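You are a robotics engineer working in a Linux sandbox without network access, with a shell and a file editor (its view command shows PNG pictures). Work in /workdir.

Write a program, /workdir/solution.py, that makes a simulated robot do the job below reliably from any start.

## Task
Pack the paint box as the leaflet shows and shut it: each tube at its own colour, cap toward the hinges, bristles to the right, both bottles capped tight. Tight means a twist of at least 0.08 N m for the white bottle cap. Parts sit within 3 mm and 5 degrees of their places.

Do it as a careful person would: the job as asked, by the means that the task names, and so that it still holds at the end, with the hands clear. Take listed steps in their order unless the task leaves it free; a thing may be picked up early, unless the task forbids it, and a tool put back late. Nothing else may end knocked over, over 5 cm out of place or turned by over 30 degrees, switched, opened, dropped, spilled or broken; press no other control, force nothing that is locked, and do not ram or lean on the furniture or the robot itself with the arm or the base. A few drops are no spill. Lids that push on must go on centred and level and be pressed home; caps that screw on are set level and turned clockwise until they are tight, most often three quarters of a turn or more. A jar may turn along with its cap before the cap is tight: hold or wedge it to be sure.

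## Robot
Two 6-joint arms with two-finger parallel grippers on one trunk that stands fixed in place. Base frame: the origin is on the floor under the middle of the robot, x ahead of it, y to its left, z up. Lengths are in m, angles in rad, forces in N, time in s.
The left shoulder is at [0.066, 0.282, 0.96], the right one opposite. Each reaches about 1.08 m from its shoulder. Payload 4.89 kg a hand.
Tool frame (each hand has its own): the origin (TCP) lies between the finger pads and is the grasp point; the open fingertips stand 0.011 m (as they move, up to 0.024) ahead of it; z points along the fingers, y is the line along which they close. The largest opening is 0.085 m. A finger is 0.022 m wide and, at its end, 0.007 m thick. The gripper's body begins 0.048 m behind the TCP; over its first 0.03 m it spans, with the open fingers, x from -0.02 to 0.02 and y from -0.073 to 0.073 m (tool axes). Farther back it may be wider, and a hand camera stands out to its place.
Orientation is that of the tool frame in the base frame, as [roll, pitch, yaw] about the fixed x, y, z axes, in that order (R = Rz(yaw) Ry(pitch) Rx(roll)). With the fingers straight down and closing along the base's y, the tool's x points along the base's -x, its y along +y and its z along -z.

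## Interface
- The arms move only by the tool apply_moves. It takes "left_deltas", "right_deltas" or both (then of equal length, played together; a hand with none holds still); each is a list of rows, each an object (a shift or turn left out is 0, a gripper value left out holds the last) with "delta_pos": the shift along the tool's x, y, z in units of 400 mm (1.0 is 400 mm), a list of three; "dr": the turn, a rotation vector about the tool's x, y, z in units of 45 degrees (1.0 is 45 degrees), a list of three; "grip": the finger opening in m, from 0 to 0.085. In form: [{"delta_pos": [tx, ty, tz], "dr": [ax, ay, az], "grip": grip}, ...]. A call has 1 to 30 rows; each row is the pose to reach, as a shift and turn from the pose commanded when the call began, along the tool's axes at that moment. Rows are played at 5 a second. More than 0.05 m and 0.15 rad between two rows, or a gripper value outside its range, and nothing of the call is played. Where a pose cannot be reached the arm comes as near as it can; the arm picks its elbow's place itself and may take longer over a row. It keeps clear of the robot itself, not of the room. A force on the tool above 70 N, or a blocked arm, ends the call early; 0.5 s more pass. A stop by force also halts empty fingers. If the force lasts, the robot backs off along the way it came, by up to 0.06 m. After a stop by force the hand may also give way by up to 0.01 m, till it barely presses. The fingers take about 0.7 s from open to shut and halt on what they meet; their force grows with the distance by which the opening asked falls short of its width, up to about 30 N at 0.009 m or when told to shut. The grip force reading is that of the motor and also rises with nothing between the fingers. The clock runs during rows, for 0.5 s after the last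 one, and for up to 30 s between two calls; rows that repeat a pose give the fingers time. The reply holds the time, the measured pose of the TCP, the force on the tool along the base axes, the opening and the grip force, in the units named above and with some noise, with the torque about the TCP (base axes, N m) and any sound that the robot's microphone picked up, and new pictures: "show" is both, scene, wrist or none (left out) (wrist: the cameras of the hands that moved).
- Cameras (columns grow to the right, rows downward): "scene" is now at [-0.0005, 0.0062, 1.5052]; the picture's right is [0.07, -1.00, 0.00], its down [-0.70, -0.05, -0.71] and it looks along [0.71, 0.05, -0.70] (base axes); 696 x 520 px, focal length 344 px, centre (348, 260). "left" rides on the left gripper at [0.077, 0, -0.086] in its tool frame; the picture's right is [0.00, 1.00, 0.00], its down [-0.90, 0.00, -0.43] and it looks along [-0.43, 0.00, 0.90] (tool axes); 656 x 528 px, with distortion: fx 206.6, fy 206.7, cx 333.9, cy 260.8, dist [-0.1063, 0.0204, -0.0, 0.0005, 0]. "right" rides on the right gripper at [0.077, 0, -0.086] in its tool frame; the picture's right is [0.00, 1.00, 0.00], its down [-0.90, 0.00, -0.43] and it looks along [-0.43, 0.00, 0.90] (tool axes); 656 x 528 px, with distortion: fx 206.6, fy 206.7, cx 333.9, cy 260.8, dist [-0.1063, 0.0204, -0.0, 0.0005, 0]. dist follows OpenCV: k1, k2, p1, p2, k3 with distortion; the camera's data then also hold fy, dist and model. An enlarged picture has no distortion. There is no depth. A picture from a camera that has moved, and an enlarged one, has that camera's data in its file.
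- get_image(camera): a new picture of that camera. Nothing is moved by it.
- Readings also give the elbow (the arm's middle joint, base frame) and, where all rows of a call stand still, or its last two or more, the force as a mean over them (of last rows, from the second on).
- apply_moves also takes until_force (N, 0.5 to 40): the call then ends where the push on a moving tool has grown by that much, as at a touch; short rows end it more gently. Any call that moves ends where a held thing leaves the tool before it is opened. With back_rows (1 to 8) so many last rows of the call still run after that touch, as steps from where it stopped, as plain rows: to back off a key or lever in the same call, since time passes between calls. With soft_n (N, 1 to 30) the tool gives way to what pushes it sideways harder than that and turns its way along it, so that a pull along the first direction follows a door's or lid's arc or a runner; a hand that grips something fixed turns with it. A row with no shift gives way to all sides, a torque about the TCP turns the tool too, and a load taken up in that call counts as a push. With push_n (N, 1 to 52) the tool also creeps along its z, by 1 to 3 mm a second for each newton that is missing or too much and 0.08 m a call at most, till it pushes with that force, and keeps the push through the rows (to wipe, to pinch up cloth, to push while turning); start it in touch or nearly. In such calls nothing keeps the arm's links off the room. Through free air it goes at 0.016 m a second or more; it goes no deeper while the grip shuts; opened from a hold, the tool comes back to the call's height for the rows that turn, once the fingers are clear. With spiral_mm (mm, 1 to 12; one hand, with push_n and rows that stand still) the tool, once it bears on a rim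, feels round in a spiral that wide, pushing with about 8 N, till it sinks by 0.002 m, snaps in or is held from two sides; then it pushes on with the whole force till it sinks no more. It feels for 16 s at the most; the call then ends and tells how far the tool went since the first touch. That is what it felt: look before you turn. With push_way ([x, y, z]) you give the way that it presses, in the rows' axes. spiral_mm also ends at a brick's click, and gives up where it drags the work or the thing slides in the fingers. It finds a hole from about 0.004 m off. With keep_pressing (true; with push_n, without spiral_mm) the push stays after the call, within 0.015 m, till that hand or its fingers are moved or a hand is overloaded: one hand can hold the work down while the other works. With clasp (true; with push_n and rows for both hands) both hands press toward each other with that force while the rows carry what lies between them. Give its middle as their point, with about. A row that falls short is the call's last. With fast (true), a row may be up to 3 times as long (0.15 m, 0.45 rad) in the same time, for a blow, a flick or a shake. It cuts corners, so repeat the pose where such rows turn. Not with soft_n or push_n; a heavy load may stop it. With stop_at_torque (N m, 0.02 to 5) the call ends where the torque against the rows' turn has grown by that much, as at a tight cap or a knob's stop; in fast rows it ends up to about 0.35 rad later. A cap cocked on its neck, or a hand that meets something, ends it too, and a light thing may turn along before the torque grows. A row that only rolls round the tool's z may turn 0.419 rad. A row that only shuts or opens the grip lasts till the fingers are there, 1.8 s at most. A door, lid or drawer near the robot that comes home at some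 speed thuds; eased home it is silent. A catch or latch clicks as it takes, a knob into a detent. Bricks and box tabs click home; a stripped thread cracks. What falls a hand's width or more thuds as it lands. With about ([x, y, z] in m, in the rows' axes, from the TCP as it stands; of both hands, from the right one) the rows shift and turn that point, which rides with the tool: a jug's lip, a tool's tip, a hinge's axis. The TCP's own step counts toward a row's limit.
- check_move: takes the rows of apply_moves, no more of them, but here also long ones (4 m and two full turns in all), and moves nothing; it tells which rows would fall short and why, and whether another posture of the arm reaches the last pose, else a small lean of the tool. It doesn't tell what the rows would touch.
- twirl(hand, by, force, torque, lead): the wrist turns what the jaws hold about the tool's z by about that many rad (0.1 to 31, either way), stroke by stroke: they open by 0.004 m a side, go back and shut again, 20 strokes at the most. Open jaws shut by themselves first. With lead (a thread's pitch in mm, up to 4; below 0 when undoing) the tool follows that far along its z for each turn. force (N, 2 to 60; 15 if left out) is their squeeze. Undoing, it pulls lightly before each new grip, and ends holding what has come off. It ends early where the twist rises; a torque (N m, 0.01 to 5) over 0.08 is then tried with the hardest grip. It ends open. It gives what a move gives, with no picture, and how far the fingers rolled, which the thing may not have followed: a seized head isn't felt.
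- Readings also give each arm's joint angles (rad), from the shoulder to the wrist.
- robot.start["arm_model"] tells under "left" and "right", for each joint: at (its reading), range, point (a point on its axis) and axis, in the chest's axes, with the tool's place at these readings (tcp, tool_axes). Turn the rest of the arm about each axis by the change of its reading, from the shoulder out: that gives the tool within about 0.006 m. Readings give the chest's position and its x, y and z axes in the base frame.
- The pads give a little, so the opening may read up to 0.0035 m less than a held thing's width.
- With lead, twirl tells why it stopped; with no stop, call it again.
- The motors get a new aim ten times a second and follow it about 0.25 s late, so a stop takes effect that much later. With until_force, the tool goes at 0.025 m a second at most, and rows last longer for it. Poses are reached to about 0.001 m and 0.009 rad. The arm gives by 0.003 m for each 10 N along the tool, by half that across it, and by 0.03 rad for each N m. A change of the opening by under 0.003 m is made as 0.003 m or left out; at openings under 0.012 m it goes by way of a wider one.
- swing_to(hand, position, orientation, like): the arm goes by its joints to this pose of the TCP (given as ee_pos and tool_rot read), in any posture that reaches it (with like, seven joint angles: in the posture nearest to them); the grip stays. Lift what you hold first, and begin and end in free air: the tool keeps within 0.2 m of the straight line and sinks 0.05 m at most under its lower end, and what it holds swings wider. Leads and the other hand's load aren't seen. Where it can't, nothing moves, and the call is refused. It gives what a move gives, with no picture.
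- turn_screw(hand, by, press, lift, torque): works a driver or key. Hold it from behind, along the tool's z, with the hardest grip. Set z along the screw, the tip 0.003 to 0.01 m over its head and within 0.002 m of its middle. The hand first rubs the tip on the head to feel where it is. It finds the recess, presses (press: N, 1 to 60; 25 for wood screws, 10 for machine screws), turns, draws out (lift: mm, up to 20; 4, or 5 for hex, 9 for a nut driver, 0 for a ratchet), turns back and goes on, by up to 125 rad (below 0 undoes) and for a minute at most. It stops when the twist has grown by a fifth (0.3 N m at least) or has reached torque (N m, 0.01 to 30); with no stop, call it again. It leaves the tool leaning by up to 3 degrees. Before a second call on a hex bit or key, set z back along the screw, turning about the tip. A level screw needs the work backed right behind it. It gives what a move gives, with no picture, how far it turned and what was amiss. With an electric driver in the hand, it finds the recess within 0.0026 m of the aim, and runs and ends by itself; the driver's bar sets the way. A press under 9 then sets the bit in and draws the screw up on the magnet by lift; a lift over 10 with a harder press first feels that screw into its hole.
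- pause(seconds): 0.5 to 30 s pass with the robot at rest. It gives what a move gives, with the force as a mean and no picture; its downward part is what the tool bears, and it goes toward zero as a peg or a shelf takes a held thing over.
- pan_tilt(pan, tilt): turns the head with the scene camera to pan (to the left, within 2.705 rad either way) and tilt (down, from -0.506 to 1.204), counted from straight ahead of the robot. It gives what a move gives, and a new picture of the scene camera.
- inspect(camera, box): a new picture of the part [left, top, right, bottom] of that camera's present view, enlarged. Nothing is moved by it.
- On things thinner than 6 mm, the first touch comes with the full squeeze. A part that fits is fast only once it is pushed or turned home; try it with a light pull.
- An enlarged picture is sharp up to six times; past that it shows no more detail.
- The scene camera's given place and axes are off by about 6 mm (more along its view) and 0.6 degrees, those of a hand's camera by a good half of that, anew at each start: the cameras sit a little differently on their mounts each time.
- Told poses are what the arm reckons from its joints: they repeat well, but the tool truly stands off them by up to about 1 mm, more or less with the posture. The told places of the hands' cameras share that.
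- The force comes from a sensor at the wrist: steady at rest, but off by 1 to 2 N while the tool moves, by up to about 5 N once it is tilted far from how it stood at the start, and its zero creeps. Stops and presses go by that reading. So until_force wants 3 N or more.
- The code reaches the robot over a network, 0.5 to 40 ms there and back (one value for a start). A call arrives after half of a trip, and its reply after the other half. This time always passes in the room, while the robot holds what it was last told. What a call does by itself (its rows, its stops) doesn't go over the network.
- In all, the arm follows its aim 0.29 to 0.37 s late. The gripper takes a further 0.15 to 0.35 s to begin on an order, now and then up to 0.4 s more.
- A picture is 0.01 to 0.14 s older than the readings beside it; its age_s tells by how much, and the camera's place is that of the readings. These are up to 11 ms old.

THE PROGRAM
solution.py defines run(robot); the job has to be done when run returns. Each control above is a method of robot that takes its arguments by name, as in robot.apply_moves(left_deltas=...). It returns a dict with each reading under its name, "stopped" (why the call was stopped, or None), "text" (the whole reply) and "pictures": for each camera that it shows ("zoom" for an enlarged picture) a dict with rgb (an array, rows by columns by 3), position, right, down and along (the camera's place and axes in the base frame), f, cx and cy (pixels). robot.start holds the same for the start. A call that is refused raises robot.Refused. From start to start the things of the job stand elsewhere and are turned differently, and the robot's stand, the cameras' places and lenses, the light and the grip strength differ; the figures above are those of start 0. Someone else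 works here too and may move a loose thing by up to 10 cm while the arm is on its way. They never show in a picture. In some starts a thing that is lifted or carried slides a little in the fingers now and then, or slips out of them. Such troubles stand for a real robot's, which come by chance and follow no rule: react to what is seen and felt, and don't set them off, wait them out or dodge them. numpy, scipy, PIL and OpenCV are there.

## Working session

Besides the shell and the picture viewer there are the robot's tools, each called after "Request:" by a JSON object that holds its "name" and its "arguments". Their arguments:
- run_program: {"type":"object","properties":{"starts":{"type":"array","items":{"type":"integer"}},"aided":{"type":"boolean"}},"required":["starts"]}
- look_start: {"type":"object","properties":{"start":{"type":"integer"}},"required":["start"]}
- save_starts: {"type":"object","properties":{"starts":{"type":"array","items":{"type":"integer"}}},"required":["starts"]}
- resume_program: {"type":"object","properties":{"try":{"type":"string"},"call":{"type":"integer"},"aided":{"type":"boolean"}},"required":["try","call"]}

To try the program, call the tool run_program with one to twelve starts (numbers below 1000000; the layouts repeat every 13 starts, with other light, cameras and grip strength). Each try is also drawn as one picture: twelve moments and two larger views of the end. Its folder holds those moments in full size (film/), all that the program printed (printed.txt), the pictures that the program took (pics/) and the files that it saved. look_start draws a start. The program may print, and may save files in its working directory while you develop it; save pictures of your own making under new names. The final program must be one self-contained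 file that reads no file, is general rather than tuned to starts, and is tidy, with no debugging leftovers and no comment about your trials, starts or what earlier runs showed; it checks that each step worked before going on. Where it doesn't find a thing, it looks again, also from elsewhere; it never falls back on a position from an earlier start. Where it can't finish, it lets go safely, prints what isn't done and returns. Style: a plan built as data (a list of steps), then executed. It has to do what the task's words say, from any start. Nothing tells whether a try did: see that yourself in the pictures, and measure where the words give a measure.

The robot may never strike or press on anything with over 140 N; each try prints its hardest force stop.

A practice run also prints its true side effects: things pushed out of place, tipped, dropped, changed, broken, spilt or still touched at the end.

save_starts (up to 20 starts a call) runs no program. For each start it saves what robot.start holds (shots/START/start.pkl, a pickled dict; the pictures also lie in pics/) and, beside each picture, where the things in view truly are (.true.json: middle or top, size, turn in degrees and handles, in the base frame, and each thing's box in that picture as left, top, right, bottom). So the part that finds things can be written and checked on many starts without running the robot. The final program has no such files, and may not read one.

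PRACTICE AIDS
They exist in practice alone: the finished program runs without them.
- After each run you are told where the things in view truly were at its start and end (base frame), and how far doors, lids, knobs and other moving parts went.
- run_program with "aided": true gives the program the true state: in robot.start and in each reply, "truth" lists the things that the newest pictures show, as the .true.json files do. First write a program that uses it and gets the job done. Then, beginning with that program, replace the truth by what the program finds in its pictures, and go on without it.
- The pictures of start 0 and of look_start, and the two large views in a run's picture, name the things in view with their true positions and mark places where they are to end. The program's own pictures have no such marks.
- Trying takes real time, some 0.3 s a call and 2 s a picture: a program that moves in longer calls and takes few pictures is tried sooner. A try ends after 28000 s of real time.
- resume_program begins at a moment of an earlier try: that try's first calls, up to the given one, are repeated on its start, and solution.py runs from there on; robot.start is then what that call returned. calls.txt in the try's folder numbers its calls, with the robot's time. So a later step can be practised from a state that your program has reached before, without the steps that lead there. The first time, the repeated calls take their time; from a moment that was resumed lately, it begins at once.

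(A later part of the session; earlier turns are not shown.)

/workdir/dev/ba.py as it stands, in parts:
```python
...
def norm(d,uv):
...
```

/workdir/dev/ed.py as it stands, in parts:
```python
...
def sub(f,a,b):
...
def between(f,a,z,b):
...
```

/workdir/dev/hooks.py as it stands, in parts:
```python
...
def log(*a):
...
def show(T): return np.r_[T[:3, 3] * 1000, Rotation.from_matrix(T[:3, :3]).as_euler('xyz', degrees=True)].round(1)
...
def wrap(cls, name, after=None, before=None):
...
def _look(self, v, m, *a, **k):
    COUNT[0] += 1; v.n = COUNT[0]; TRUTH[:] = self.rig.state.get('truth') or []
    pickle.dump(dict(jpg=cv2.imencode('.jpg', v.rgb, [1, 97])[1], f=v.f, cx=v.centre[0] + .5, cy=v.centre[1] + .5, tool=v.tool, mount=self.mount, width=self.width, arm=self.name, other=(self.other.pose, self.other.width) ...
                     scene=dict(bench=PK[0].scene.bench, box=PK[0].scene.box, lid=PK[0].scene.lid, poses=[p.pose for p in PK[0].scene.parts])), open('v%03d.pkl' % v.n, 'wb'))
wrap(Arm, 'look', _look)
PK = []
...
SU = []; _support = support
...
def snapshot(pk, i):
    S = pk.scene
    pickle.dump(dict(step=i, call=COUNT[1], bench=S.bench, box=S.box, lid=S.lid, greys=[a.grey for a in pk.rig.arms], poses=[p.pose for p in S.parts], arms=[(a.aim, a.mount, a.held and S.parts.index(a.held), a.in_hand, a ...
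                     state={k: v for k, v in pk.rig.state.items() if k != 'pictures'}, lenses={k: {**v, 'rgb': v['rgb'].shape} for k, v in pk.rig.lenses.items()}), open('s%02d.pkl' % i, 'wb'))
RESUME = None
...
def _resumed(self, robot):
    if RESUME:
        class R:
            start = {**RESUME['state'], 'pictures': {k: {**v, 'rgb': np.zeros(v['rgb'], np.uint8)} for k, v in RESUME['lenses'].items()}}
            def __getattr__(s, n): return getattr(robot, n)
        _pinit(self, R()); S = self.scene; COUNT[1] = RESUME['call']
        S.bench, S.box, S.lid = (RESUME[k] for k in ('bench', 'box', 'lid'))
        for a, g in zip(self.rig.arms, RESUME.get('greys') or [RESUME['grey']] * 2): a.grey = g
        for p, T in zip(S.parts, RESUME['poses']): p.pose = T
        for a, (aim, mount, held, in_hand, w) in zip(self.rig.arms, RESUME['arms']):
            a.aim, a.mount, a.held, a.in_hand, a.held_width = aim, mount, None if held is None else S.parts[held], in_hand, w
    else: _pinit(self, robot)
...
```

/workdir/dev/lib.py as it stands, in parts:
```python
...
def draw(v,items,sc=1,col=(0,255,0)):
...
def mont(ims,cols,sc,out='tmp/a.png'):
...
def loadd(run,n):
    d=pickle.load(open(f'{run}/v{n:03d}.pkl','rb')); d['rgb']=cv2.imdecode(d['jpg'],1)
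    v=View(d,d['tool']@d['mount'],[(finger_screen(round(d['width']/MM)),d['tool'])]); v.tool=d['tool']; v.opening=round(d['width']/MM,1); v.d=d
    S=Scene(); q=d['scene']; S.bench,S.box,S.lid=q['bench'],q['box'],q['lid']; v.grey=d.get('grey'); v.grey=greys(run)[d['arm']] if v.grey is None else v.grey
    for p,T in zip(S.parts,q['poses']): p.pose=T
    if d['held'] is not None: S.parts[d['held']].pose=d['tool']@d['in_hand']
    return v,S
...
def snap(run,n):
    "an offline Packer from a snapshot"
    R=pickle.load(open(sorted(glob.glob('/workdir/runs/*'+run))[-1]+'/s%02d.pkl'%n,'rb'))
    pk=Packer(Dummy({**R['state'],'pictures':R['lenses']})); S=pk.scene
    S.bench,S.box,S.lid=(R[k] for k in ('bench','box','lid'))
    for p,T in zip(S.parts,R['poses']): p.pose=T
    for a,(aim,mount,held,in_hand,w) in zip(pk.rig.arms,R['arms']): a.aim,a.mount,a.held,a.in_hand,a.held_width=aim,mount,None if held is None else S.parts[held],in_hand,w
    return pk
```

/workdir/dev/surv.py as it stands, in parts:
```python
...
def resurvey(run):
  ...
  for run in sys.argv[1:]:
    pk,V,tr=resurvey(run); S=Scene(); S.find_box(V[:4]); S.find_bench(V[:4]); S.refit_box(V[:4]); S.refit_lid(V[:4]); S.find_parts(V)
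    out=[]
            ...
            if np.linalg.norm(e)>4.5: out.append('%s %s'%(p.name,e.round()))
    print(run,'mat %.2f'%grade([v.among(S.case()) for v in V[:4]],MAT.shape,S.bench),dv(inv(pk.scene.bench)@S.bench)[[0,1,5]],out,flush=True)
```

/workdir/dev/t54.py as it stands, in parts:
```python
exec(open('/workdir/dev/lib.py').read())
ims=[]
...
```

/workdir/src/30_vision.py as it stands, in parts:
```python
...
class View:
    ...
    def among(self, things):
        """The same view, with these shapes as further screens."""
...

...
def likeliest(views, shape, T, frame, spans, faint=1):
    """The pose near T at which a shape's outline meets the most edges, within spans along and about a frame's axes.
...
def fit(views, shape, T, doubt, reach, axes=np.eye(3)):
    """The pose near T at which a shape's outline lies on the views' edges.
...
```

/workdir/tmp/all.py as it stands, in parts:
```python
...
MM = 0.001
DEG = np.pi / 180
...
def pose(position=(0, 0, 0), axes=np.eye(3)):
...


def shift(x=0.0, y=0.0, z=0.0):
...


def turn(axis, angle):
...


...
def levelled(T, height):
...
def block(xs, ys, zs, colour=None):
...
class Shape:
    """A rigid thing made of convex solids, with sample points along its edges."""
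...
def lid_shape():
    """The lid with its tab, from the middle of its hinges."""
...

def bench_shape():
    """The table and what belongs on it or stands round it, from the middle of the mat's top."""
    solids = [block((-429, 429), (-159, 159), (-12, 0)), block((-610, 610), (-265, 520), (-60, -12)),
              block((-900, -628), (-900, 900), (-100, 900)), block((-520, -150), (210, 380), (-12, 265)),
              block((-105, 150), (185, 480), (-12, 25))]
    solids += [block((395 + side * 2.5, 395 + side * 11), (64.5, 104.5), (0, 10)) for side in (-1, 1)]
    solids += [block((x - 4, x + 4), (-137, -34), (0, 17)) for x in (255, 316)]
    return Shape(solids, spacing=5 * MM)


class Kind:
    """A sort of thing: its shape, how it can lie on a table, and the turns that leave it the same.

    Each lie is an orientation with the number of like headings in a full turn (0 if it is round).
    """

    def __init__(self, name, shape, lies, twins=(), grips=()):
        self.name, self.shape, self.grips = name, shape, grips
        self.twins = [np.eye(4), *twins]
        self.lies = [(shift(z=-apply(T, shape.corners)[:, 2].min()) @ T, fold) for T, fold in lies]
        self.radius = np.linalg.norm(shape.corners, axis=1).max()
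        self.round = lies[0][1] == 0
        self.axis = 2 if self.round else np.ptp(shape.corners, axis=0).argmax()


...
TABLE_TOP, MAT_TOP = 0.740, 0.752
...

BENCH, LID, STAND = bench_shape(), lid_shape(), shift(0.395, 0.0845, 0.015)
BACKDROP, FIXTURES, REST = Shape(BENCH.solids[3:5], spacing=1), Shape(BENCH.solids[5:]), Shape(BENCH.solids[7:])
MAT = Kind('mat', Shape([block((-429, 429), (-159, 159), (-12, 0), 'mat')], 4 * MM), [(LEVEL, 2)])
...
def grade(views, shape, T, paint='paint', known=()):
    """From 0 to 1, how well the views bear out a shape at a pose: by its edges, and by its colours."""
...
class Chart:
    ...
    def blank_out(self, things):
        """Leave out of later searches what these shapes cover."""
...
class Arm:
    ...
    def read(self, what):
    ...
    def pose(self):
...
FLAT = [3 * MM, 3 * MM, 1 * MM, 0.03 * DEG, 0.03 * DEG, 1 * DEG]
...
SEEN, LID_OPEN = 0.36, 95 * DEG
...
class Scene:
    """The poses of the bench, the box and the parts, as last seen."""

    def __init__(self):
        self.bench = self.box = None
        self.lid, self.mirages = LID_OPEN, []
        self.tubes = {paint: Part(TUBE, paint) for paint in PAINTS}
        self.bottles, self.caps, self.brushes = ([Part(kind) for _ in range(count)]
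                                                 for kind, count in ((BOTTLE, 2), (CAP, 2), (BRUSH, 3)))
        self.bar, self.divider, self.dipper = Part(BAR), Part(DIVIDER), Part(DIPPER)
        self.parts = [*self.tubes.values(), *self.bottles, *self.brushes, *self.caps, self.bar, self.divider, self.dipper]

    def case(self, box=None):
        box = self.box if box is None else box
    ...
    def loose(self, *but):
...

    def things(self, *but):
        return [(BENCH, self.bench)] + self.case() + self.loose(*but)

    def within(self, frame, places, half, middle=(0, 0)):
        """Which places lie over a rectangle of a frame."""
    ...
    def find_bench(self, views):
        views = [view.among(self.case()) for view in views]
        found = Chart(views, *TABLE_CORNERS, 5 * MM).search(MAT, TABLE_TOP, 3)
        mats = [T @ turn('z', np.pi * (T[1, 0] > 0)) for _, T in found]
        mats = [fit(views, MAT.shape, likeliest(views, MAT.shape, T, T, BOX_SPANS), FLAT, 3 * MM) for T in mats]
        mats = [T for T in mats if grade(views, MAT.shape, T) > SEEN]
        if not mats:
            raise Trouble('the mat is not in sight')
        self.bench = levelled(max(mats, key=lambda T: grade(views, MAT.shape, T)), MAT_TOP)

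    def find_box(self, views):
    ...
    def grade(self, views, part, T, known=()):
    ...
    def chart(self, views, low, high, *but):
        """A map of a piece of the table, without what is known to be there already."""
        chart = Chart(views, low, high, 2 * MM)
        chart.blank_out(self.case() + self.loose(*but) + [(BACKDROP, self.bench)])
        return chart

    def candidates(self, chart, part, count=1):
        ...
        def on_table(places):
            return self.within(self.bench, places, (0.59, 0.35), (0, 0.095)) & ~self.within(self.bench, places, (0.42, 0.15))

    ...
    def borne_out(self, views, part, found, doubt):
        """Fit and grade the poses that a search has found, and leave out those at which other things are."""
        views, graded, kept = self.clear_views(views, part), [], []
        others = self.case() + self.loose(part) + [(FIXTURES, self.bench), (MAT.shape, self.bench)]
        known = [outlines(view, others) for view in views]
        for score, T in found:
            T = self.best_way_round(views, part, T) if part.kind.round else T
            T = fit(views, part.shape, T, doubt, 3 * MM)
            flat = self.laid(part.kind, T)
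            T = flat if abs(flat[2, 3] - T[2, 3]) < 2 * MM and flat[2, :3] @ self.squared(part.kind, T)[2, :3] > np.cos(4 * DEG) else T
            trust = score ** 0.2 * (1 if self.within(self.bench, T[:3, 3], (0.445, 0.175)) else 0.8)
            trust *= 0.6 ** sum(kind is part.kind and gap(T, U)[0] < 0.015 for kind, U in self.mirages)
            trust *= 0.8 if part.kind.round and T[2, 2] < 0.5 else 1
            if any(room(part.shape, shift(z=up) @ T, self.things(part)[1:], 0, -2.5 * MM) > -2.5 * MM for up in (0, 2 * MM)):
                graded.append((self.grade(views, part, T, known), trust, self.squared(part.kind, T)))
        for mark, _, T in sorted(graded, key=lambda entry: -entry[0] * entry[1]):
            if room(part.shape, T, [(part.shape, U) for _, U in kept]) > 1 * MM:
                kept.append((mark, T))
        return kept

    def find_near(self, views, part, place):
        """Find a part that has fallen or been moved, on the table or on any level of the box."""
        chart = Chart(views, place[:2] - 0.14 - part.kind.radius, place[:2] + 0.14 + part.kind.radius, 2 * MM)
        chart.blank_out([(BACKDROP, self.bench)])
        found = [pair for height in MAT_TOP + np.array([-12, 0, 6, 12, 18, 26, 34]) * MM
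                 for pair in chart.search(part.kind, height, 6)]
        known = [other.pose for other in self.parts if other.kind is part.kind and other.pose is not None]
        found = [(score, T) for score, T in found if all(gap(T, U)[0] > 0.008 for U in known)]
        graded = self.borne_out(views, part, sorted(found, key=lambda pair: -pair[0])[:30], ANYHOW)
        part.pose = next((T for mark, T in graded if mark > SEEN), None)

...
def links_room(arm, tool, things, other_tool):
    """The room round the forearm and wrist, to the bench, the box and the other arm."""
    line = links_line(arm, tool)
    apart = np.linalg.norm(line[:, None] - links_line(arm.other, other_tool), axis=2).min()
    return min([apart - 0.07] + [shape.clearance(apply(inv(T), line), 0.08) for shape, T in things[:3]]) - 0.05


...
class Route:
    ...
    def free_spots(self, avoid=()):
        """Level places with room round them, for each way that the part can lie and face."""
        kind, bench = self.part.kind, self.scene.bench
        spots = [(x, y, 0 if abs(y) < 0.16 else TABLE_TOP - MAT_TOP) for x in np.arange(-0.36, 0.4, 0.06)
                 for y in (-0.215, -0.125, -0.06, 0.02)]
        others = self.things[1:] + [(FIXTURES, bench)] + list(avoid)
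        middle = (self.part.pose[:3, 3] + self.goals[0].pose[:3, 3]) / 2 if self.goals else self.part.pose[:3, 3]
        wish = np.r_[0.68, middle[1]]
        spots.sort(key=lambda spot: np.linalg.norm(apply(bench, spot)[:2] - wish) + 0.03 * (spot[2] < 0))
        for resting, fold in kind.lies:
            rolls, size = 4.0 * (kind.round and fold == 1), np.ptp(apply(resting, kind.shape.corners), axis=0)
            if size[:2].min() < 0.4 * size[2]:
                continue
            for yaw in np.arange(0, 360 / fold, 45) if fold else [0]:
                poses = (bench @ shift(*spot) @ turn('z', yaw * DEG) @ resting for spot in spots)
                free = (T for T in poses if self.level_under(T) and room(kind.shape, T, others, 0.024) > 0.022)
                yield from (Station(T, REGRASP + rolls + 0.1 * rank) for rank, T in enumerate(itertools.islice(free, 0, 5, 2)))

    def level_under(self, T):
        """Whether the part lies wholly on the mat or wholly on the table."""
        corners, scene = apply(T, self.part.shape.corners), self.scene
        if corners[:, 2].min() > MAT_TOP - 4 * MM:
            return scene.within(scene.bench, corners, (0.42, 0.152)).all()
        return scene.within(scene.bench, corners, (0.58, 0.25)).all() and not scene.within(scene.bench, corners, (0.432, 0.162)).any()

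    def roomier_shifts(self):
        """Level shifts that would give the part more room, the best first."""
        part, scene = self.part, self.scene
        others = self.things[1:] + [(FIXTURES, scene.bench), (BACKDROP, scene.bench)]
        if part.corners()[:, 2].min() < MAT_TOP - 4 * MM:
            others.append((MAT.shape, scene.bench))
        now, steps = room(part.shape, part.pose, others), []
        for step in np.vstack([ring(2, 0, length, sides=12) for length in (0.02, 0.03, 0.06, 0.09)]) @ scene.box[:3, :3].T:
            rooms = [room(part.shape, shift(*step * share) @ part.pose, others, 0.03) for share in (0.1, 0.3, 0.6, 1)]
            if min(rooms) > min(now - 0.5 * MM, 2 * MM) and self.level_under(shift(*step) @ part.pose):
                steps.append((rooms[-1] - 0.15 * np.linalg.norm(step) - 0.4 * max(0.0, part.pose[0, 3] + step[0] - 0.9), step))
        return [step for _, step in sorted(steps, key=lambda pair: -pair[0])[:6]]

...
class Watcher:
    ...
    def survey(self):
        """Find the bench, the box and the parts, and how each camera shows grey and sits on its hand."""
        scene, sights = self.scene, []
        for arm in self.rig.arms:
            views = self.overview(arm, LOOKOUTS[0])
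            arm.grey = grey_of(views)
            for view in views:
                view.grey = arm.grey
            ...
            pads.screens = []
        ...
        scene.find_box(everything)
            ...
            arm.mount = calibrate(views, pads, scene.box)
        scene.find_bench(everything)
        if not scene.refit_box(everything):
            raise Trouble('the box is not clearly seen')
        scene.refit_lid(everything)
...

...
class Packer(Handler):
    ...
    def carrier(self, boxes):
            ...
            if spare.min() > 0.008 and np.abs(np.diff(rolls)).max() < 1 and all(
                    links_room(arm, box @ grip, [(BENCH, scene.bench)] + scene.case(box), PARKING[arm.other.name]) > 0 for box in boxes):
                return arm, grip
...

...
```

```bash
cd /workdir && cat src/10_geom.py src/20_hand.py src/40_kin.py
```

```text
"""Pack the paint box as its leaflet shows, and shut it.

Things are found by fitting their shapes to the pictures of the hand cameras. Grasps are chosen by
reach and clearance, and every step is checked by eye and by feel before the next one begins.
Shapes are written in mm; everything else is in m and rad, and poses are 4 x 4 matrices.
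"""
import copy
import functools
import heapq
import itertools

import cv2
import numpy as np
from scipy.optimize import linear_sum_assignment
from scipy.spatial import ConvexHull
from scipy.spatial.transform import Rotation

MM = 0.001
DEG = np.pi / 180
UP = np.array([0.0, 0.0, 1.0])


# ---------------------------------------------------------------------------------- geometry

def pose(position=(0, 0, 0), axes=np.eye(3)):
    T = np.eye(4)
    T[:3, :3], T[:3, 3] = axes, position
    return T


def shift(x=0.0, y=0.0, z=0.0):
    return pose((x, y, z))


def turn(axis, angle):
    return pose(axes=Rotation.from_euler(axis, angle).as_matrix())


def nudge(six):
    """The pose of a shift followed by a rotation vector."""
    return pose(six[:3], Rotation.from_rotvec(six[3:6]).as_matrix())


def six_of(T):
    return np.r_[T[:3, 3], Rotation.from_matrix(T[:3, :3]).as_rotvec()]


def inv(T):
    return pose(-T[:3, :3].T @ T[:3, 3], T[:3, :3].T)


def apply(T, points):
    return np.asarray(points) @ T[:3, :3].T + T[:3, 3]


def unit(v):
    return v / np.maximum(np.linalg.norm(v, axis=-1, keepdims=True), 1e-12)


def gap(A, B):
    """Distance and angle between two poses."""
    six = six_of(inv(A) @ B)
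    return np.linalg.norm(six[:3]), np.linalg.norm(six[3:])


def heading(T):
    return np.arctan2(T[1, 0], T[0, 0])


def levelled(T, height):
    return pose((*T[:2, 3], height)) @ turn('z', heading(T))


class Solid:
    """A convex body of one colour, given by its corners in mm."""

    def __init__(self, corners, colour=None):
        hull = ConvexHull(np.asarray(corners, float) * MM)
        self.corners, self.colour = hull.points[hull.vertices], colour
        self.planes = hull.equations[np.unique(hull.equations.round(6), axis=0, return_index=True)[1]]
        self.edges = []
        for face, others in enumerate(hull.neighbors):
            for corner, other in enumerate(others):
                normals = hull.equations[[face, other], :3]
                if other > face and normals[0] @ normals[1] < 0.99999:
                    self.edges.append(np.r_[hull.points[np.delete(hull.simplices[face], corner)], normals])


def block(xs, ys, zs, colour=None):
    return Solid(list(itertools.product(xs, ys, zs)), colour)


def ring(axis, at, half_a, half_b=None, sides=24):
    """The corners of an ellipse round an axis (0, 1 or 2), at a place along that axis."""
    angles = np.arange(sides) * 2 * np.pi / sides
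    flat = np.c_[half_a * np.cos(angles), (half_a if half_b is None else half_b) * np.sin(angles)]
    return np.insert(flat, axis, at, axis=1)


def lathe(axis, colour, *sections):
    return Solid(np.vstack([ring(axis, *section) for section in sections]), colour)


def spread(start, end, spacing):
    count = max(1, int(round(np.linalg.norm(end - start) / spacing)))
    return start + (end - start) * ((np.arange(count) + 0.5) / count)[:, None]


class Shape:
    """A rigid thing made of convex solids, with sample points along its edges."""

    def __init__(self, solids, spacing=2 * MM):
        self.solids = solids
        self.corners = np.vstack([solid.corners for solid in solids])
        self.low = np.array([solid.corners.min(0) for solid in solids])
        self.high = np.array([solid.corners.max(0) for solid in solids])
        rows = [np.r_[point, unit(edge[1] - edge[0]), edge[2], edge[3], index]
                for index, solid in enumerate(solids) for edge in solid.edges
                for point in spread(edge[0], edge[1], spacing)]
        self.points, self.tangents, self.side_a, self.side_b, owner = np.split(np.array(rows), [3, 6, 9, 12], axis=1)
        self.owner = owner[:, 0].astype(int)
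        self.crease = np.sum(self.side_a * self.side_b, axis=1) < np.cos(28 * DEG)

    def cast(self, eye, rays):
        """For rays from one point: how far along each the shape is met, on which solid, and its normal there."""
        reach, which, normal = np.full(len(rays), np.inf), np.full(len(rays), -1), np.zeros((len(rays), 3))
        middles = (self.low + self.high) / 2 - eye
        spare = np.sum(middles ** 2 - (self.high - self.low) ** 2 / 4, axis=1)
        passing = np.maximum(middles @ unit(rays).T, 0) ** 2 > spare[:, None]
        for index in np.flatnonzero(passing.any(1)):
            solid, near = self.solids[index], np.flatnonzero(passing[index])
            slope = rays[near] @ solid.planes[:, :3].T
            slope[np.abs(slope) < 1e-12] = 1e-12
            at = -(solid.planes[:, :3] @ eye + solid.planes[:, 3]) / slope
            entries = np.where(slope < 0, at, -np.inf)
            enter, leave = entries.max(1), np.where(slope > 0, at, np.inf).min(1)
            met = (enter < leave) & (enter > 0) & (enter < reach[near])
            reach[near[met]], which[near[met]] = enter[met], index
            normal[near[met]] = solid.planes[entries[met].argmax(1), :3]
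        return reach, which, normal

    def clearance(self, points, limit):
        """About how far the nearest of the points is outside the shape (negative inside), up to a limit."""
        points = points[np.all((points > self.low.min(0) - limit) & (points < self.high.max(0) + limit), axis=1)]
        if len(points) == 0:
            return limit
        near = np.all((self.high > points.min(0) - limit) & (self.low < points.max(0) + limit), axis=1)
        planes = [self.solids[index].planes for index in np.flatnonzero(near)]
        return min([limit] + [(points @ p[:, :3].T + p[:, 3]).max(1).min() for p in planes])


def room(shape, T, things, limit=0.02, least=0.0):
    """About how much room is left between a shape and other things, told only between a least value and a limit."""
    for other, U in things:
        between = inv(U) @ T
        corners = apply(between, shape.corners)
        if np.all(corners.max(0) > other.low.min(0) - limit) and np.all(corners.min(0) < other.high.max(0) + limit):
            limit = other.clearance(apply(between, shape.points), limit) if limit > least else limit
            limit = shape.clearance(apply(inv(between), other.points), limit) if limit > least else limit
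    return limit


# ---------------------------------------------------------------------------------- the hand

OPEN = 0.085
MOUNT = pose((0.077, 0, -0.086)) @ turn('y', -25.5 * DEG) @ turn('z', 90 * DEG)
PAD = ((11, -37.2), (11, -3.1), (8.8, 0))
BACKING = [(7.5, out, z) for out, z in ((6, -3), (13.5, -7), (13.5, -45), (6, -45))]


def tip_ahead(width):
    """How far the fingertips stand ahead of the TCP at an opening."""
    return np.sqrt(0.05715 ** 2 - (width / 2 - 0.006) ** 2) - 0.0325


def finger_solids(width, profile, colour=None):
    """A solid on each finger, from (half breadth, distance out from the pad's face, height over its tip)."""
    half, tip = width / 2 / MM, tip_ahead(width) / MM
    return [Solid([(s * x, side * (half + out), tip + z) for s in (-1, 1) for x, out, z in profile], colour)
            for side in (-1, 1)]


@functools.lru_cache(maxsize=None)
def pad_shape(opening):
    """The finger ends as their camera sees them, at an opening in mm."""
    layers = [([(x, out, z) for x, z in PAD for out in outs], colour)
              for outs, colour in (((0.15, 1.7), 'skin'), ((1.7, 6.85), 'pad'))] + [(BACKING, 'backing')]
    return Shape([solid for layer in layers for solid in finger_solids(opening * MM, *layer)], spacing=1 * MM)


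@functools.lru_cache(maxsize=None)
def hand_shape(opening):
    """The gripper with its camera, at an opening in mm."""
    width = opening * MM
    solids = finger_solids(width, [(x, out, z) for x, z in PAD for out in (0, 6.7)]) + finger_solids(width, BACKING)
    half, tip, knuckle = opening / 2, tip_ahead(width) / MM, min(68.5, 62.5 + opening / 8)
    outer = [(half + out, tip + z) for out, z in ((0, -37), (14, -37.5), (26.5, -42.5), (30.5, -45.5))]
    links = ((13.5, outer + [(knuckle, -60 - opening / 4), (knuckle, -80), (38, -90)]),
             (19.5, [(half, tip - 36), (half + 13.5, tip - 36), (22, -85), (6, -85)]))
    solids += [Solid([(s * breadth, side * y, z) for s in (-1, 1) for y, z in corners])
               for breadth, corners in links for side in (-1, 1)]
    solids += [block((-20, 20), (-43, 43), (-100, -48)), lathe(2, None, (-95, 39), (-165, 39)),
               block((30, 103), (-18, 18), (-118, -84)), block((-58, -30), (-18, 18), (-124, -84))]
    return Shape(solids, spacing=3 * MM)


@functools.lru_cache(maxsize=None)
def finger_screen(opening):
    """What of the gripper hides things from its own camera, at an opening in mm."""
    width = opening * MM
    solids = finger_solids(width, [(12, out, z) for out in (-0.8, 15.5) for z in (1, -45)])
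    solids += finger_solids(width, [(21, -1, -33), (21, 38, -33), (21, 3 - opening / 2, -80), (21, 75 - opening / 2, -80)])
    return Shape(solids + [block((-24, 24), (-75, 75), (-70, -44))], spacing=1)


def tool_pose(position, yaw=0.0, lean=(0.0, 0.0)):
    """Fingers down, turned by yaw, then leant by a level rotation vector."""
    return pose(position, Rotation.from_rotvec([*lean, 0]).as_matrix() @ turn('z', yaw)[:3, :3] @ np.diag([-1.0, 1, -1]))


def yaw_and_lean(T):
    axis = np.cross(-UP, T[:3, 2])
    lean = unit(axis) * np.arctan2(np.linalg.norm(axis), -T[2, 2])
    upright = Rotation.from_rotvec(-lean).as_matrix() @ T[:3, :3]
    return np.arctan2(-upright[0, 1], upright[1, 1]), lean[:2]


class Grip:
    """A way to hold a thing: the tool's pose in the thing's frame, and the thing's width there."""

    def __init__(self, T, width, cost):
        self.pose, self.width, self.cost = T, width, cost

    def centred(self, T):
        """A thing's pose in the tool's frame, after the closing fingers have brought it to their middle."""
        return shift(y=-(T @ self.pose)[1, 3]) @ T


def pinch(centre, width, depth, frame=np.eye(4), leans=range(-60, 61, 10), rolls=(0,), cost=0.0):
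    """Grips on a point of a thing (in mm), with the pads reaching a depth beyond that point.

    The fingers come down the frame's z and close along its y; they lean about y and roll about x, in degrees.
    """
    grips = []
    for lean, roll in itertools.product(leans, rolls):
        sin, cos, aside = abs(np.sin(lean * DEG)), np.cos(lean * DEG), np.clip(-lean / 5, -5, 5)
        bite = max(2.5, (depth + sin * abs(aside) - max(sin * x + cos * z for x, z in PAD)) / cos)
        T = pose(np.array(centre) * MM) @ frame @ tool_pose((0, 0, 0)) @ turn('x', roll * DEG) @ turn('y', lean * DEG)
        grips.append(Grip(T @ shift(-aside * MM, 0, bite * MM - tip_ahead(width * MM)), width * MM, cost + abs(roll) / 40))
    return grips


# ---------------------------------------------------------------------------------- the arms' reach

class Linkage:
    """An arm's joints for poses of its tool, with the elbow up and the wrist turned outward."""

    def __init__(self, model, chest):
        points, axes = np.array(model['point']), np.array(model['axis'])
        self.base, across = points[0] + chest, axes[1]

        def planar(v):
            return np.linalg.norm(v - across * (v @ across))

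        self.upper, self.fore = planar(points[3] - points[1]), planar(points[4] - points[3])
        wrist = points[6] + axes[6] * ((points[5] - points[6]) @ axes[6])
        self.offset = (wrist - points[0]) @ across
        self.knuckle = planar(wrist - points[4])
        self.tool = np.linalg.norm(wrist - model['tcp'])

    def solve(self, T):
        """For one pose or many: the reach to spare (negative where a joint forbids it), the wrist's roll,
        and the line of the links from the elbow to the gripper."""
        x, y, z, tcp = (T[..., :3, column] for column in range(4))
        wrist = tcp - self.tool * z
        flat = np.linalg.norm(wrist[..., :2] - self.base[:2], axis=-1)
        pan = np.arctan2(wrist[..., 1] - self.base[1], wrist[..., 0] - self.base[0])
        pan = pan - np.arcsin(self.offset / np.maximum(flat, 0.2))
        across = np.stack([-np.sin(pan), np.cos(pan), 0 * pan], axis=-1)
        outward = unit(np.cross(z, across))
        joint = wrist - self.offset * across - self.knuckle * outward
        length = np.linalg.norm(joint - self.base, axis=-1, keepdims=True)
        way = (joint - self.base) / length
        along = np.clip((self.upper ** 2 - self.fore ** 2 + length ** 2) / (2 * length), 0, self.upper)
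        elbow = self.base + way * along + np.cross(way, across) * np.sqrt(self.upper ** 2 - along ** 2)
        roll = np.arctan2(np.sum(outward * y, axis=-1), -np.sum(outward * x, axis=-1))
        allowed = (flat > 0.3) & (np.abs(roll) < 2.88) & (np.abs(np.sum(z * across, axis=-1)) < 0.93)
        housing = joint + self.offset * across
        links = np.stack([elbow - 0.025 * across, joint - 0.025 * across, housing, housing - 0.02 * outward, wrist, tcp - 0.2 * z], axis=-2)
        return np.where(allowed, self.upper + self.fore - length[..., 0], -1.0), roll, links
```

```bash
cd /workdir && ls runs | tr '\n' ' ' | fold -w 200; cat > dev/t56.py <<'E'
exec(open('dev/surv.py').read().split("if __name__")[0])
TOP=Shape([block((-610, 610), (-265, 520), (-40, -12))],4*MM); ims=[]
pk,V,tr=resurvey(sys.argv[1]); S=pk.scene
T=pose((.841,float(sys.argv[2]),.752))@turn('z',-90*DEG)
print(show(S.bench))
mont([draw(v,[(TOP,T)]) for v in V[:4]],2,1,'tmp/a.png')
E
python dev/t56.py 028_start29 0.05
```

```text
002_start1 003_start1 004_start2 005_start2 006_start2 007_start2 008_start11 008_start2 009_start0 009_start1 009_start10 009_start11 009_start12 009_start3 009_start4 009_start5 009_start6 009_start
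7 009_start8 009_start9 010_start2 011_start2 012_start0 012_start4 012_start5 012_start6 013_start4 014_start4 015_start4 016_start4 017_start0 017_start4 017_start5 017_start6 018_start1 018_start11
 018_start7 018_start8 019_start1 019_start12 019_start3 019_start8 020_start1 021_start16 021_start21 021_start24 021_start25 022_start26 022_start29 022_start37 022_start38 023_start29 024_start29 0
25_start29 026_start29 027_start26 028_start29 028_start40 028_start41 028_start43 029_start43 030_start40 031_start29 032_start29 033_start40 033_start43 034_start43 035_start40 035_start43 035_start
44 035_start45 035_start46 035_start47 035_start48 035_start49 [807.86  14.84 752.     0.     0.   -88.42]
```

View /workdir/tmp/a.png

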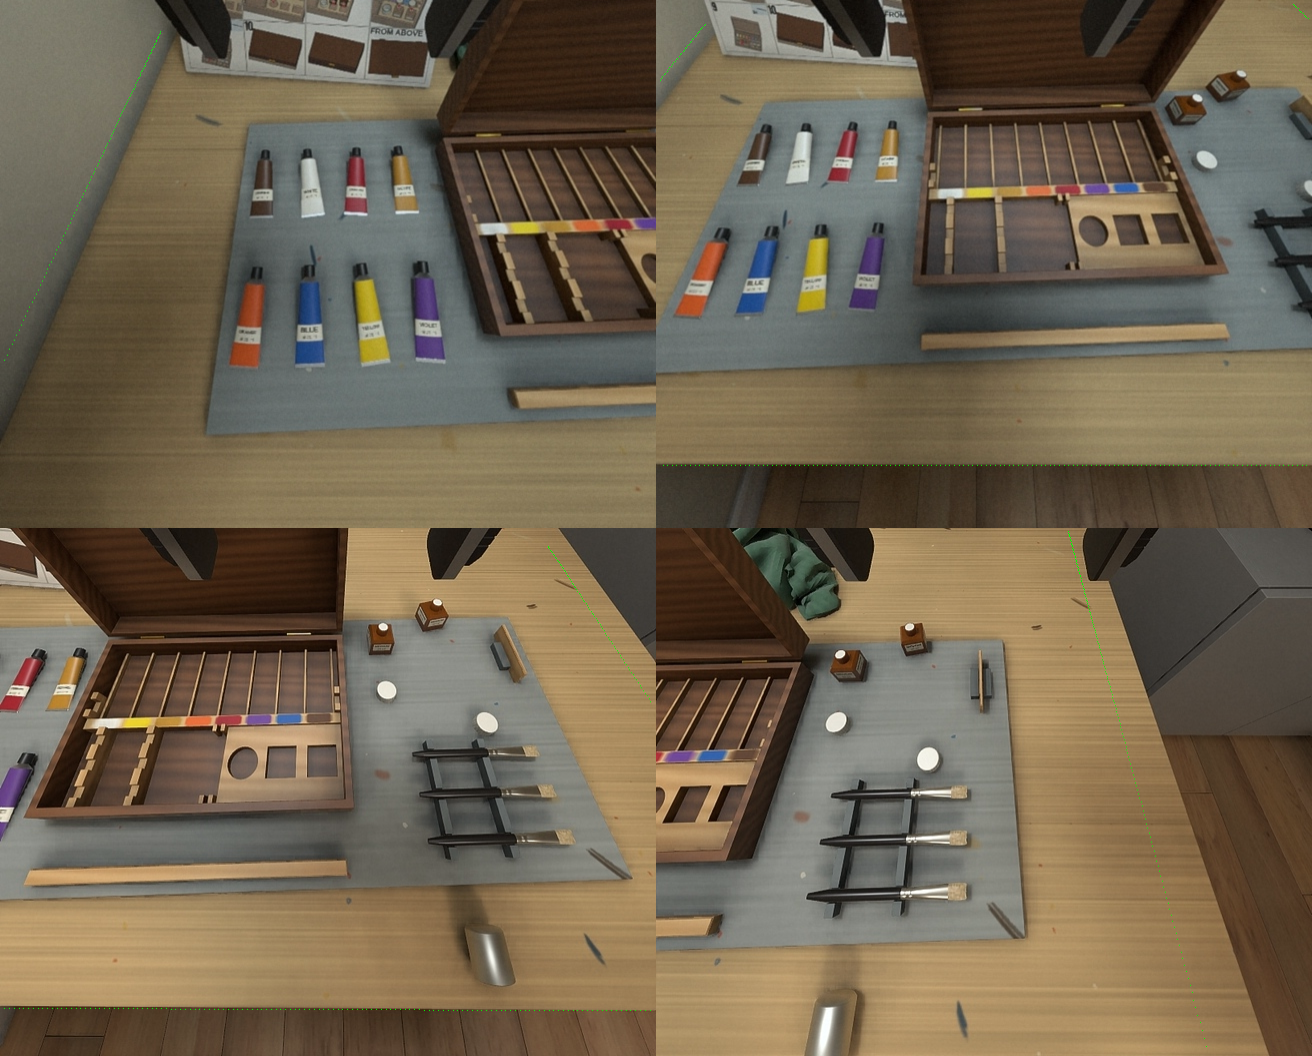

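```bash
cd /workdir && cp -r src tmp/src_before_table && cat dev/ed.py && cat > tmp/e.py <<'E'
exec(open('dev/ed.py').read())
between('25', 'def bench_shape', 'class Kind', '''def bench_shape():
    """The mat with the divider's stand and the brushes' rest, from the middle of the mat's top."""
    solids = [block((-429, 429), (-159, 159), (-12, 0))]
    solids += [block((395 + side * 2.5, 395 + side * 11), (64.5, 104.5), (0, 10)) for side in (-1, 1)]
    solids += [block((x - 4, x + 4), (-137, -34), (0, 17)) for x in (255, 316)]
    return Shape(solids, spacing=5 * MM)


def table_shape():
    """The table, the wall beside it, the leaflet and the cloth, from where a mat would lie square on it."""
    return Shape([block((-610, 610), (-265, 520), (-40, -12)), block((-900, -630), (-900, 900), (-100, 900)),
                  block((-530, -155), (187, 365), (-12, 265)), block((-115, 145), (162, 465), (-12, 25))], spacing=5 * MM)


''')
sub('25', '''BENCH, LID, STAND = bench_shape(), lid_shape(), shift(0.395, 0.0845, 0.015)
BACKDROP, FIXTURES, REST = Shape(BENCH.solids[3:5], spacing=1), Shape(BENCH.solids[5:]), Shape(BENCH.solids[7:])''',
'''TABLE, BENCH, LID, STAND = table_shape(), bench_shape(), lid_shape(), shift(0.395, 0.0845, 0.015)
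TOP, BACKDROP = Shape(TABLE.solids[:1], spacing=4 * MM), Shape(TABLE.solids[2:], spacing=1)
FIXTURES, REST = Shape(BENCH.solids[1:]), Shape(BENCH.solids[3:])''')
sub('55', '''    """The poses of the bench, the box and the parts, as last seen."""

    def __init__(self):
        self.bench = self.box = None
        self.lid, self.mirages = LID_OPEN, []''', '''    """The poses of the table, the bench (its mat), the box and the parts, as last seen."""

    def __init__(self):
        self.table = self.bench = self.box = None
        self.lid, self.mirages, self.table_seen = LID_OPEN, [], False''')
sub('55', '''    def things(self, *but):
        return [(BENCH, self.bench)] + self.case() + self.loose(*but)
''', '''    def furniture(self):
        return [(TABLE, self.table), (BENCH, self.bench)]

    def things(self, *but):
        return self.furniture() + self.case() + self.loose(*but)
''')
sub('55', '''        self.bench = levelled(max(mats, key=lambda T: grade(views, MAT.shape, T)), MAT_TOP)
''', '''        self.table = self.bench = levelled(max(mats, key=lambda T: grade(views, MAT.shape, T)), MAT_TOP)

    def find_table(self, views):
        """Find the table by its edges. If they don't show, it is taken to lie square under the mat."""
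        def fitted(T):
            for spans in ([0, 0.05, 0, 0, 0, 8 * DEG], [0.09, 0, 0, 0, 0, 0]):
                T = likeliest(views, TOP, T, T, spans, faint=40)
            T = fit(views, TOP, T, FLAT, 3 * MM)
            return support(views, TOP, T), T

        views = [view.among(self.case() + [(MAT.shape, self.bench)]) for view in views]
        mark, T = max((fitted(self.bench @ shift(y=y)) for y in (-0.03, 0, 0.03, 0.06)), key=lambda pair: pair[0])
        self.table_seen = mark > SEEN
        self.table = levelled(T, MAT_TOP) if self.table_seen else self.bench
''')
sub('55', '''chart.blank_out(self.case() + self.loose(*but) + [(BACKDROP, self.bench)])''', '''chart.blank_out(self.case() + self.loose(*but) + [(BACKDROP, self.table)])''')
sub('55', '''self.within(self.bench, places, (0.59, 0.35), (0, 0.095))''', '''self.within(self.table, places, (0.6, 0.355), (0, 0.095))''')
sub('55', '''self.things(part)[1:], 0,''', '''self.case() + self.loose(part), 0,''')
sub('55', '''chart.blank_out([(BACKDROP, self.bench)])''', '''chart.blank_out([(BACKDROP, self.table)])''')
sub('60', '''    """The room round the forearm and wrist, to the bench, the box and the other arm."""''', '''    """The room round the forearm and wrist, to the other arm and to the first four things: the furniture and the case."""''')
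sub('60', 'things[:3]', 'things[:4]')
between('60', '''        kind, bench = self.part.kind, self.scene.bench''', '''        for resting, fold in kind.lies:''', '''        kind, scene = self.part.kind, self.scene
        rows = [scene.bench @ shift(y=y) for y in (-0.125, -0.06, 0.02)] + [scene.table @ shift(0, -0.21, TABLE_TOP - MAT_TOP)]
        spots = [row @ shift(x) for row in rows for x in np.arange(-0.36, 0.4, 0.06)]
        others = scene.case() + scene.loose(self.part) + [(FIXTURES, scene.bench)] + list(avoid)
        middle = (self.part.pose[:3, 3] + self.goals[0].pose[:3, 3]) / 2 if self.goals else self.part.pose[:3, 3]
        spots.sort(key=lambda spot: np.linalg.norm(spot[:2, 3] - (0.68, middle[1])) + 0.03 * (spot[2, 3] < MAT_TOP - MM))
''')
sub('60', '''poses = (bench @ shift(*spot) @ turn''', '''poses = (spot @ turn''')
sub('60', '''        return scene.within(scene.bench, corners, (0.58, 0.25)).all() and not scene.within(scene.bench, corners, (0.432, 0.162)).any()''',
'''        return (scene.table_seen and scene.within(scene.table, corners, (0.58, 0.25)).all()
                and not scene.within(scene.bench, corners, (0.432, 0.162)).any())''')
sub('60', '''others = self.things[1:] + [(FIXTURES, scene.bench), (BACKDROP, scene.bench)]''', '''others = scene.case() + scene.loose(part) + [(FIXTURES, scene.bench), (BACKDROP, scene.table)]''')
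sub('70', '''        scene.find_bench(everything)
''', '''        scene.find_bench(everything)
        scene.find_table(everything)
''')
sub('70', '''"""Find the bench, the box and the parts,''', '''"""Find the table, the bench, the box and the parts,''')
sub('75', '''[(BENCH, scene.bench)] + scene.case(box)''', '''scene.furniture() + scene.case(box)''')
E
python tmp/e.py && grep -n "BENCH\|things\[\|BACKDROP" src/*.py
python - <<'E'
import re
p='/workdir/dev/hooks.py'; s=open(p).read()
s=s.replace("scene=dict(bench=PK[0].scene.bench,","scene=dict(table=PK[0].scene.table, bench=PK[0].scene.bench,")
s=s.replace("call=COUNT[1], bench=S.bench,","call=COUNT[1], table=S.table, bench=S.bench,")
s=s.replace("        S.bench, S.box, S.lid = (RESUME[k] for k in ('bench', 'box', 'lid'))\n","        S.bench, S.box, S.lid = (RESUME[k] for k in ('bench', 'box', 'lid')); S.table = RESUME.get('table', S.bench); S.table_seen = True\n")
s+="wrap(Scene,'find_table',lambda self,r,m,*a: log('  table', self.table_seen, SU[-4:], show(self.table)[[0,1,5]], show(self.bench)[[0,1,5]]))\n"
open(p,'w').write(s)
p='/workdir/dev/lib.py'; s=open(p).read()
s=s.replace("S.bench,S.box,S.lid=q['bench'],q['box'],q['lid'];","S.bench,S.box,S.lid=q['bench'],q['box'],q['lid']; S.table=q.get('table',S.bench); S.table_seen=True;")
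s=s.replace("    S.bench,S.box,S.lid=(R[k] for k in ('bench','box','lid'))\n","    S.bench,S.box,S.lid=(R[k] for k in ('bench','box','lid')); S.table=R.get('table',S.bench); S.table_seen=True\n")
open(p,'w').write(s)
p='/workdir/dev/surv.py'; s=open(p).read()
s=s.replace("S.find_bench(V[:4]);","S.find_bench(V[:4]); S.find_table(V[:4]);").replace("print(run,'mat","print(run,S.table_seen,show(S.table)[[0,1,5]],'mat")
open(p,'w').write(s)
E
cat > dev/t57.py <<'E'
exec(open('dev/surv.py').read().split("if __name__")[0])
_s=support; SU=[]
def support(*a): r=_s(*a); SU.append(round(r,2)); return r
for run in sys.argv[1:]:
    pk,V,tr=resurvey(run); S=pk.scene; t=time.time(); S.find_table(V[:4]); print(run,S.table_seen,SU[-4:],show(S.table)[[0,1,5]],show(S.bench)[[0,1,5]],'%.1fs'%(time.time()-t),flush=True)
E
cat dev/res.sh; (python dev/t57.py 028_start29 028_start41 035_start40 035_start43 035_start44 035_start45 035_start48 035_start49 > tmp/o1 &
python dev/t57.py 022_start26 022_start37 022_start38 022_start29 021_start16 021_start21 021_start24 021_start25 018_start7 >tmp/o2; wait; cat tmp/o1 tmp/o2)
```

```text
import os; os.chdir('/workdir')
def sub(f,a,b):
    import glob; f=glob.glob('src/%s*'%f)[0] if '/' not in f else f
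    s=open(f).read(); assert s.count(a)==1,(f,a[:80],s.count(a)); open(f,'w').write(s.replace(a,b))
def between(f,a,z,b):
    "replace from the start of a up to (not including) z"
    import glob; f=glob.glob('src/%s*'%f)[0] if '/' not in f else f
    s=open(f).read(); assert s.count(a)==1,(f,a[:80],s.count(a)); i=s.index(a); j=s.index(z,i+1) if z else len(s); open(f,'w').write(s[:i]+b+s[j:])
src/25_shapes.py:137:TABLE, BENCH, LID, STAND = table_shape(), bench_shape(), lid_shape(), shift(0.395, 0.0845, 0.015)
src/25_shapes.py:138:TOP, BACKDROP = Shape(TABLE.solids[:1], spacing=4 * MM), Shape(TABLE.solids[2:], spacing=1)
src/25_shapes.py:139:FIXTURES, REST = Shape(BENCH.solids[1:]), Shape(BENCH.solids[3:])
src/55_scene.py:53:        return [(TABLE, self.table), (BENCH, self.bench)]
src/55_scene.py:168:        chart.blank_out(self.case() + self.loose(*but) + [(BACKDROP, self.table)])
src/55_scene.py:212:        chart.blank_out([(BACKDROP, self.table)])
src/60_plan.py:42:    return min([apart - 0.07] + [shape.clearance(apply(inv(T), line), 0.08) for shape, T in things[:4]]) - 0.05
src/60_plan.py:115:        others = scene.case() + scene.loose(part) + [(FIXTURES, scene.bench), (BACKDROP, scene.table)]
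# res.sh run step [extra files]: build a solution that resumes at a step; prints the call number
cd /workdir; r=$(ls -d runs/*$1 | tail -1); n=$2; shift; shift
python - <<P > tmp/res.py
import base64,pickle,sys
b=open('$r/s%02d.pkl'%$n,'rb').read(); print('import base64\nRESUME = pickle.loads(base64.b64decode(%r))'%base64.b64encode(b)); print('$r call',pickle.loads(b)['call'],file=sys.stderr)
P
sh dev/build.sh tmp/res.py "$@"
028_start29 True [np.float64(0.16), np.float64(0.11), np.float64(0.62), np.float64(0.62)] [840.7   -0.02 -90.04] [807.86  14.84 -88.42] 3.3s
028_start41 True [np.float64(0.49), np.float64(0.66), np.float64(0.66), np.float64(0.66)] [840.42   1.63 -89.98] [819.73   9.15 -90.09] 3.3s
035_start40 True [np.float64(0.19), np.float64(0.69), np.float64(0.69), np.float64(0.69)] [841.06   1.37 -89.94] [817.26  12.16 -91.34] 3.3s
035_start43 True [np.float64(0.12), np.float64(0.68), np.float64(0.68), np.float64(0.68)] [841.41 101.19 -90.11] [824.21 118.2  -91.82] 3.0s
035_start44 True [np.float64(0.52), np.float64(0.55), np.float64(0.33), np.float64(0.53)] [841.34   1.8  -90.18] [820.11   8.12 -90.14] 3.3s
035_start45 True [np.float64(0.14), np.float64(0.53), np.float64(0.53), np.float64(0.53)] [841.12 -50.03 -90.16] [820.06 -40.77 -90.15] 3.2s
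035_start48 True [np.float64(0.16), np.float64(0.68), np.float64(0.68), np.float64(0.68)] [841.64   0.59 -90.15] [829.52   8.63 -91.34] 3.3s
035_start49 True [np.float64(0.23), np.float64(0.56), np.float64(0.56), np.float64(0.56)] [840.63 -49.86 -90.14] [789.61 -64.04 -94.75] 3.5s
022_start26 True [np.float64(0.09), np.float64(0.72), np.float64(0.72), np.float64(0.72)] [841.69  50.29 -90.11] [824.29  86.55 -93.4 ] 3.2s
022_start37 True [np.float64(0.09), np.float64(0.49), np.float64(0.49), np.float64(0.49)] [842.55   0.69 -89.95] [829.29  24.37 -90.99] 3.4s
022_start38 True [np.float64(0.19), np.float64(0.56), np.float64(0.56), np.float64(0.56)] [840.37   1.2  -89.91] [825.21  14.11 -89.95] 3.5s
022_start29 True [np.float64(0.18), np.float64(0.11), np.float64(0.59), np.float64(0.59)] [841.39  -0.8  -90.07] [808.18  14.85 -88.4 ] 3.3s
021_start16 True [np.float64(0.17), np.float64(0.11), np.float64(0.59), np.float64(0.59)] [841.19   0.88 -90.05] [807.97  15.57 -88.38] 3.3s
021_start21 True [np.float64(0.67), np.float64(0.71), np.float64(0.71), np.float64(0.71)] [841.54 100.35 -90.14] [825.84 111.55 -91.47] 3.3s
021_start24 True [np.float64(0.09), np.float64(0.47), np.float64(0.47), np.float64(0.47)] [840.89   0.52 -90.06] [828.88  24.79 -91.03] 3.6s
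021_start25 True [np.float64(0.17), np.float64(0.63), np.float64(0.63), np.float64(0.63)] [841.58   2.95 -90.03] [824.43  14.76 -89.83] 3.6s
018_start7 True [np.float64(0.1), np.float64(0.69), np.float64(0.69), np.float64(0.69)] [841.74  50.97 -90.07] [828.99  73.   -90.44] 3.5s
```

```bash
cd /workdir && python - <<'E'
exec(open('dev/ed.py').read())
sub('55','self.table = self.bench = levelled(max(mats','self.bench = levelled(max(mats')
E
sh dev/build.sh && python -c "import ast;ast.parse(open('solution.py').read())" && cat dev/build.sh dev/rep.sh
```

```text
cd /workdir; cat src/*.py dev/hooks.py "$@" > solution.py; python -c "import ast;ast.parse(open('/workdir/solution.py').read())"
# rep.sh run: the notable lines of a log
cd /workdir; for r in runs/$1*; do echo "##### $r $(tail -1 $r/log.txt | cut -c1-10)"; grep "TROUBLE\|seated.*False\|drag\|find_near\|heard\|left the tool\|blocked\|lid v\|slid\|above 70" $r/log.txt | grep -v "seated cap False \[[0-9]*\] \[ *-\?[01]\.[0-9]* *-\?[01]\." | uniq | cut -c1-${2:-130} | head -${3:-14}; done
```

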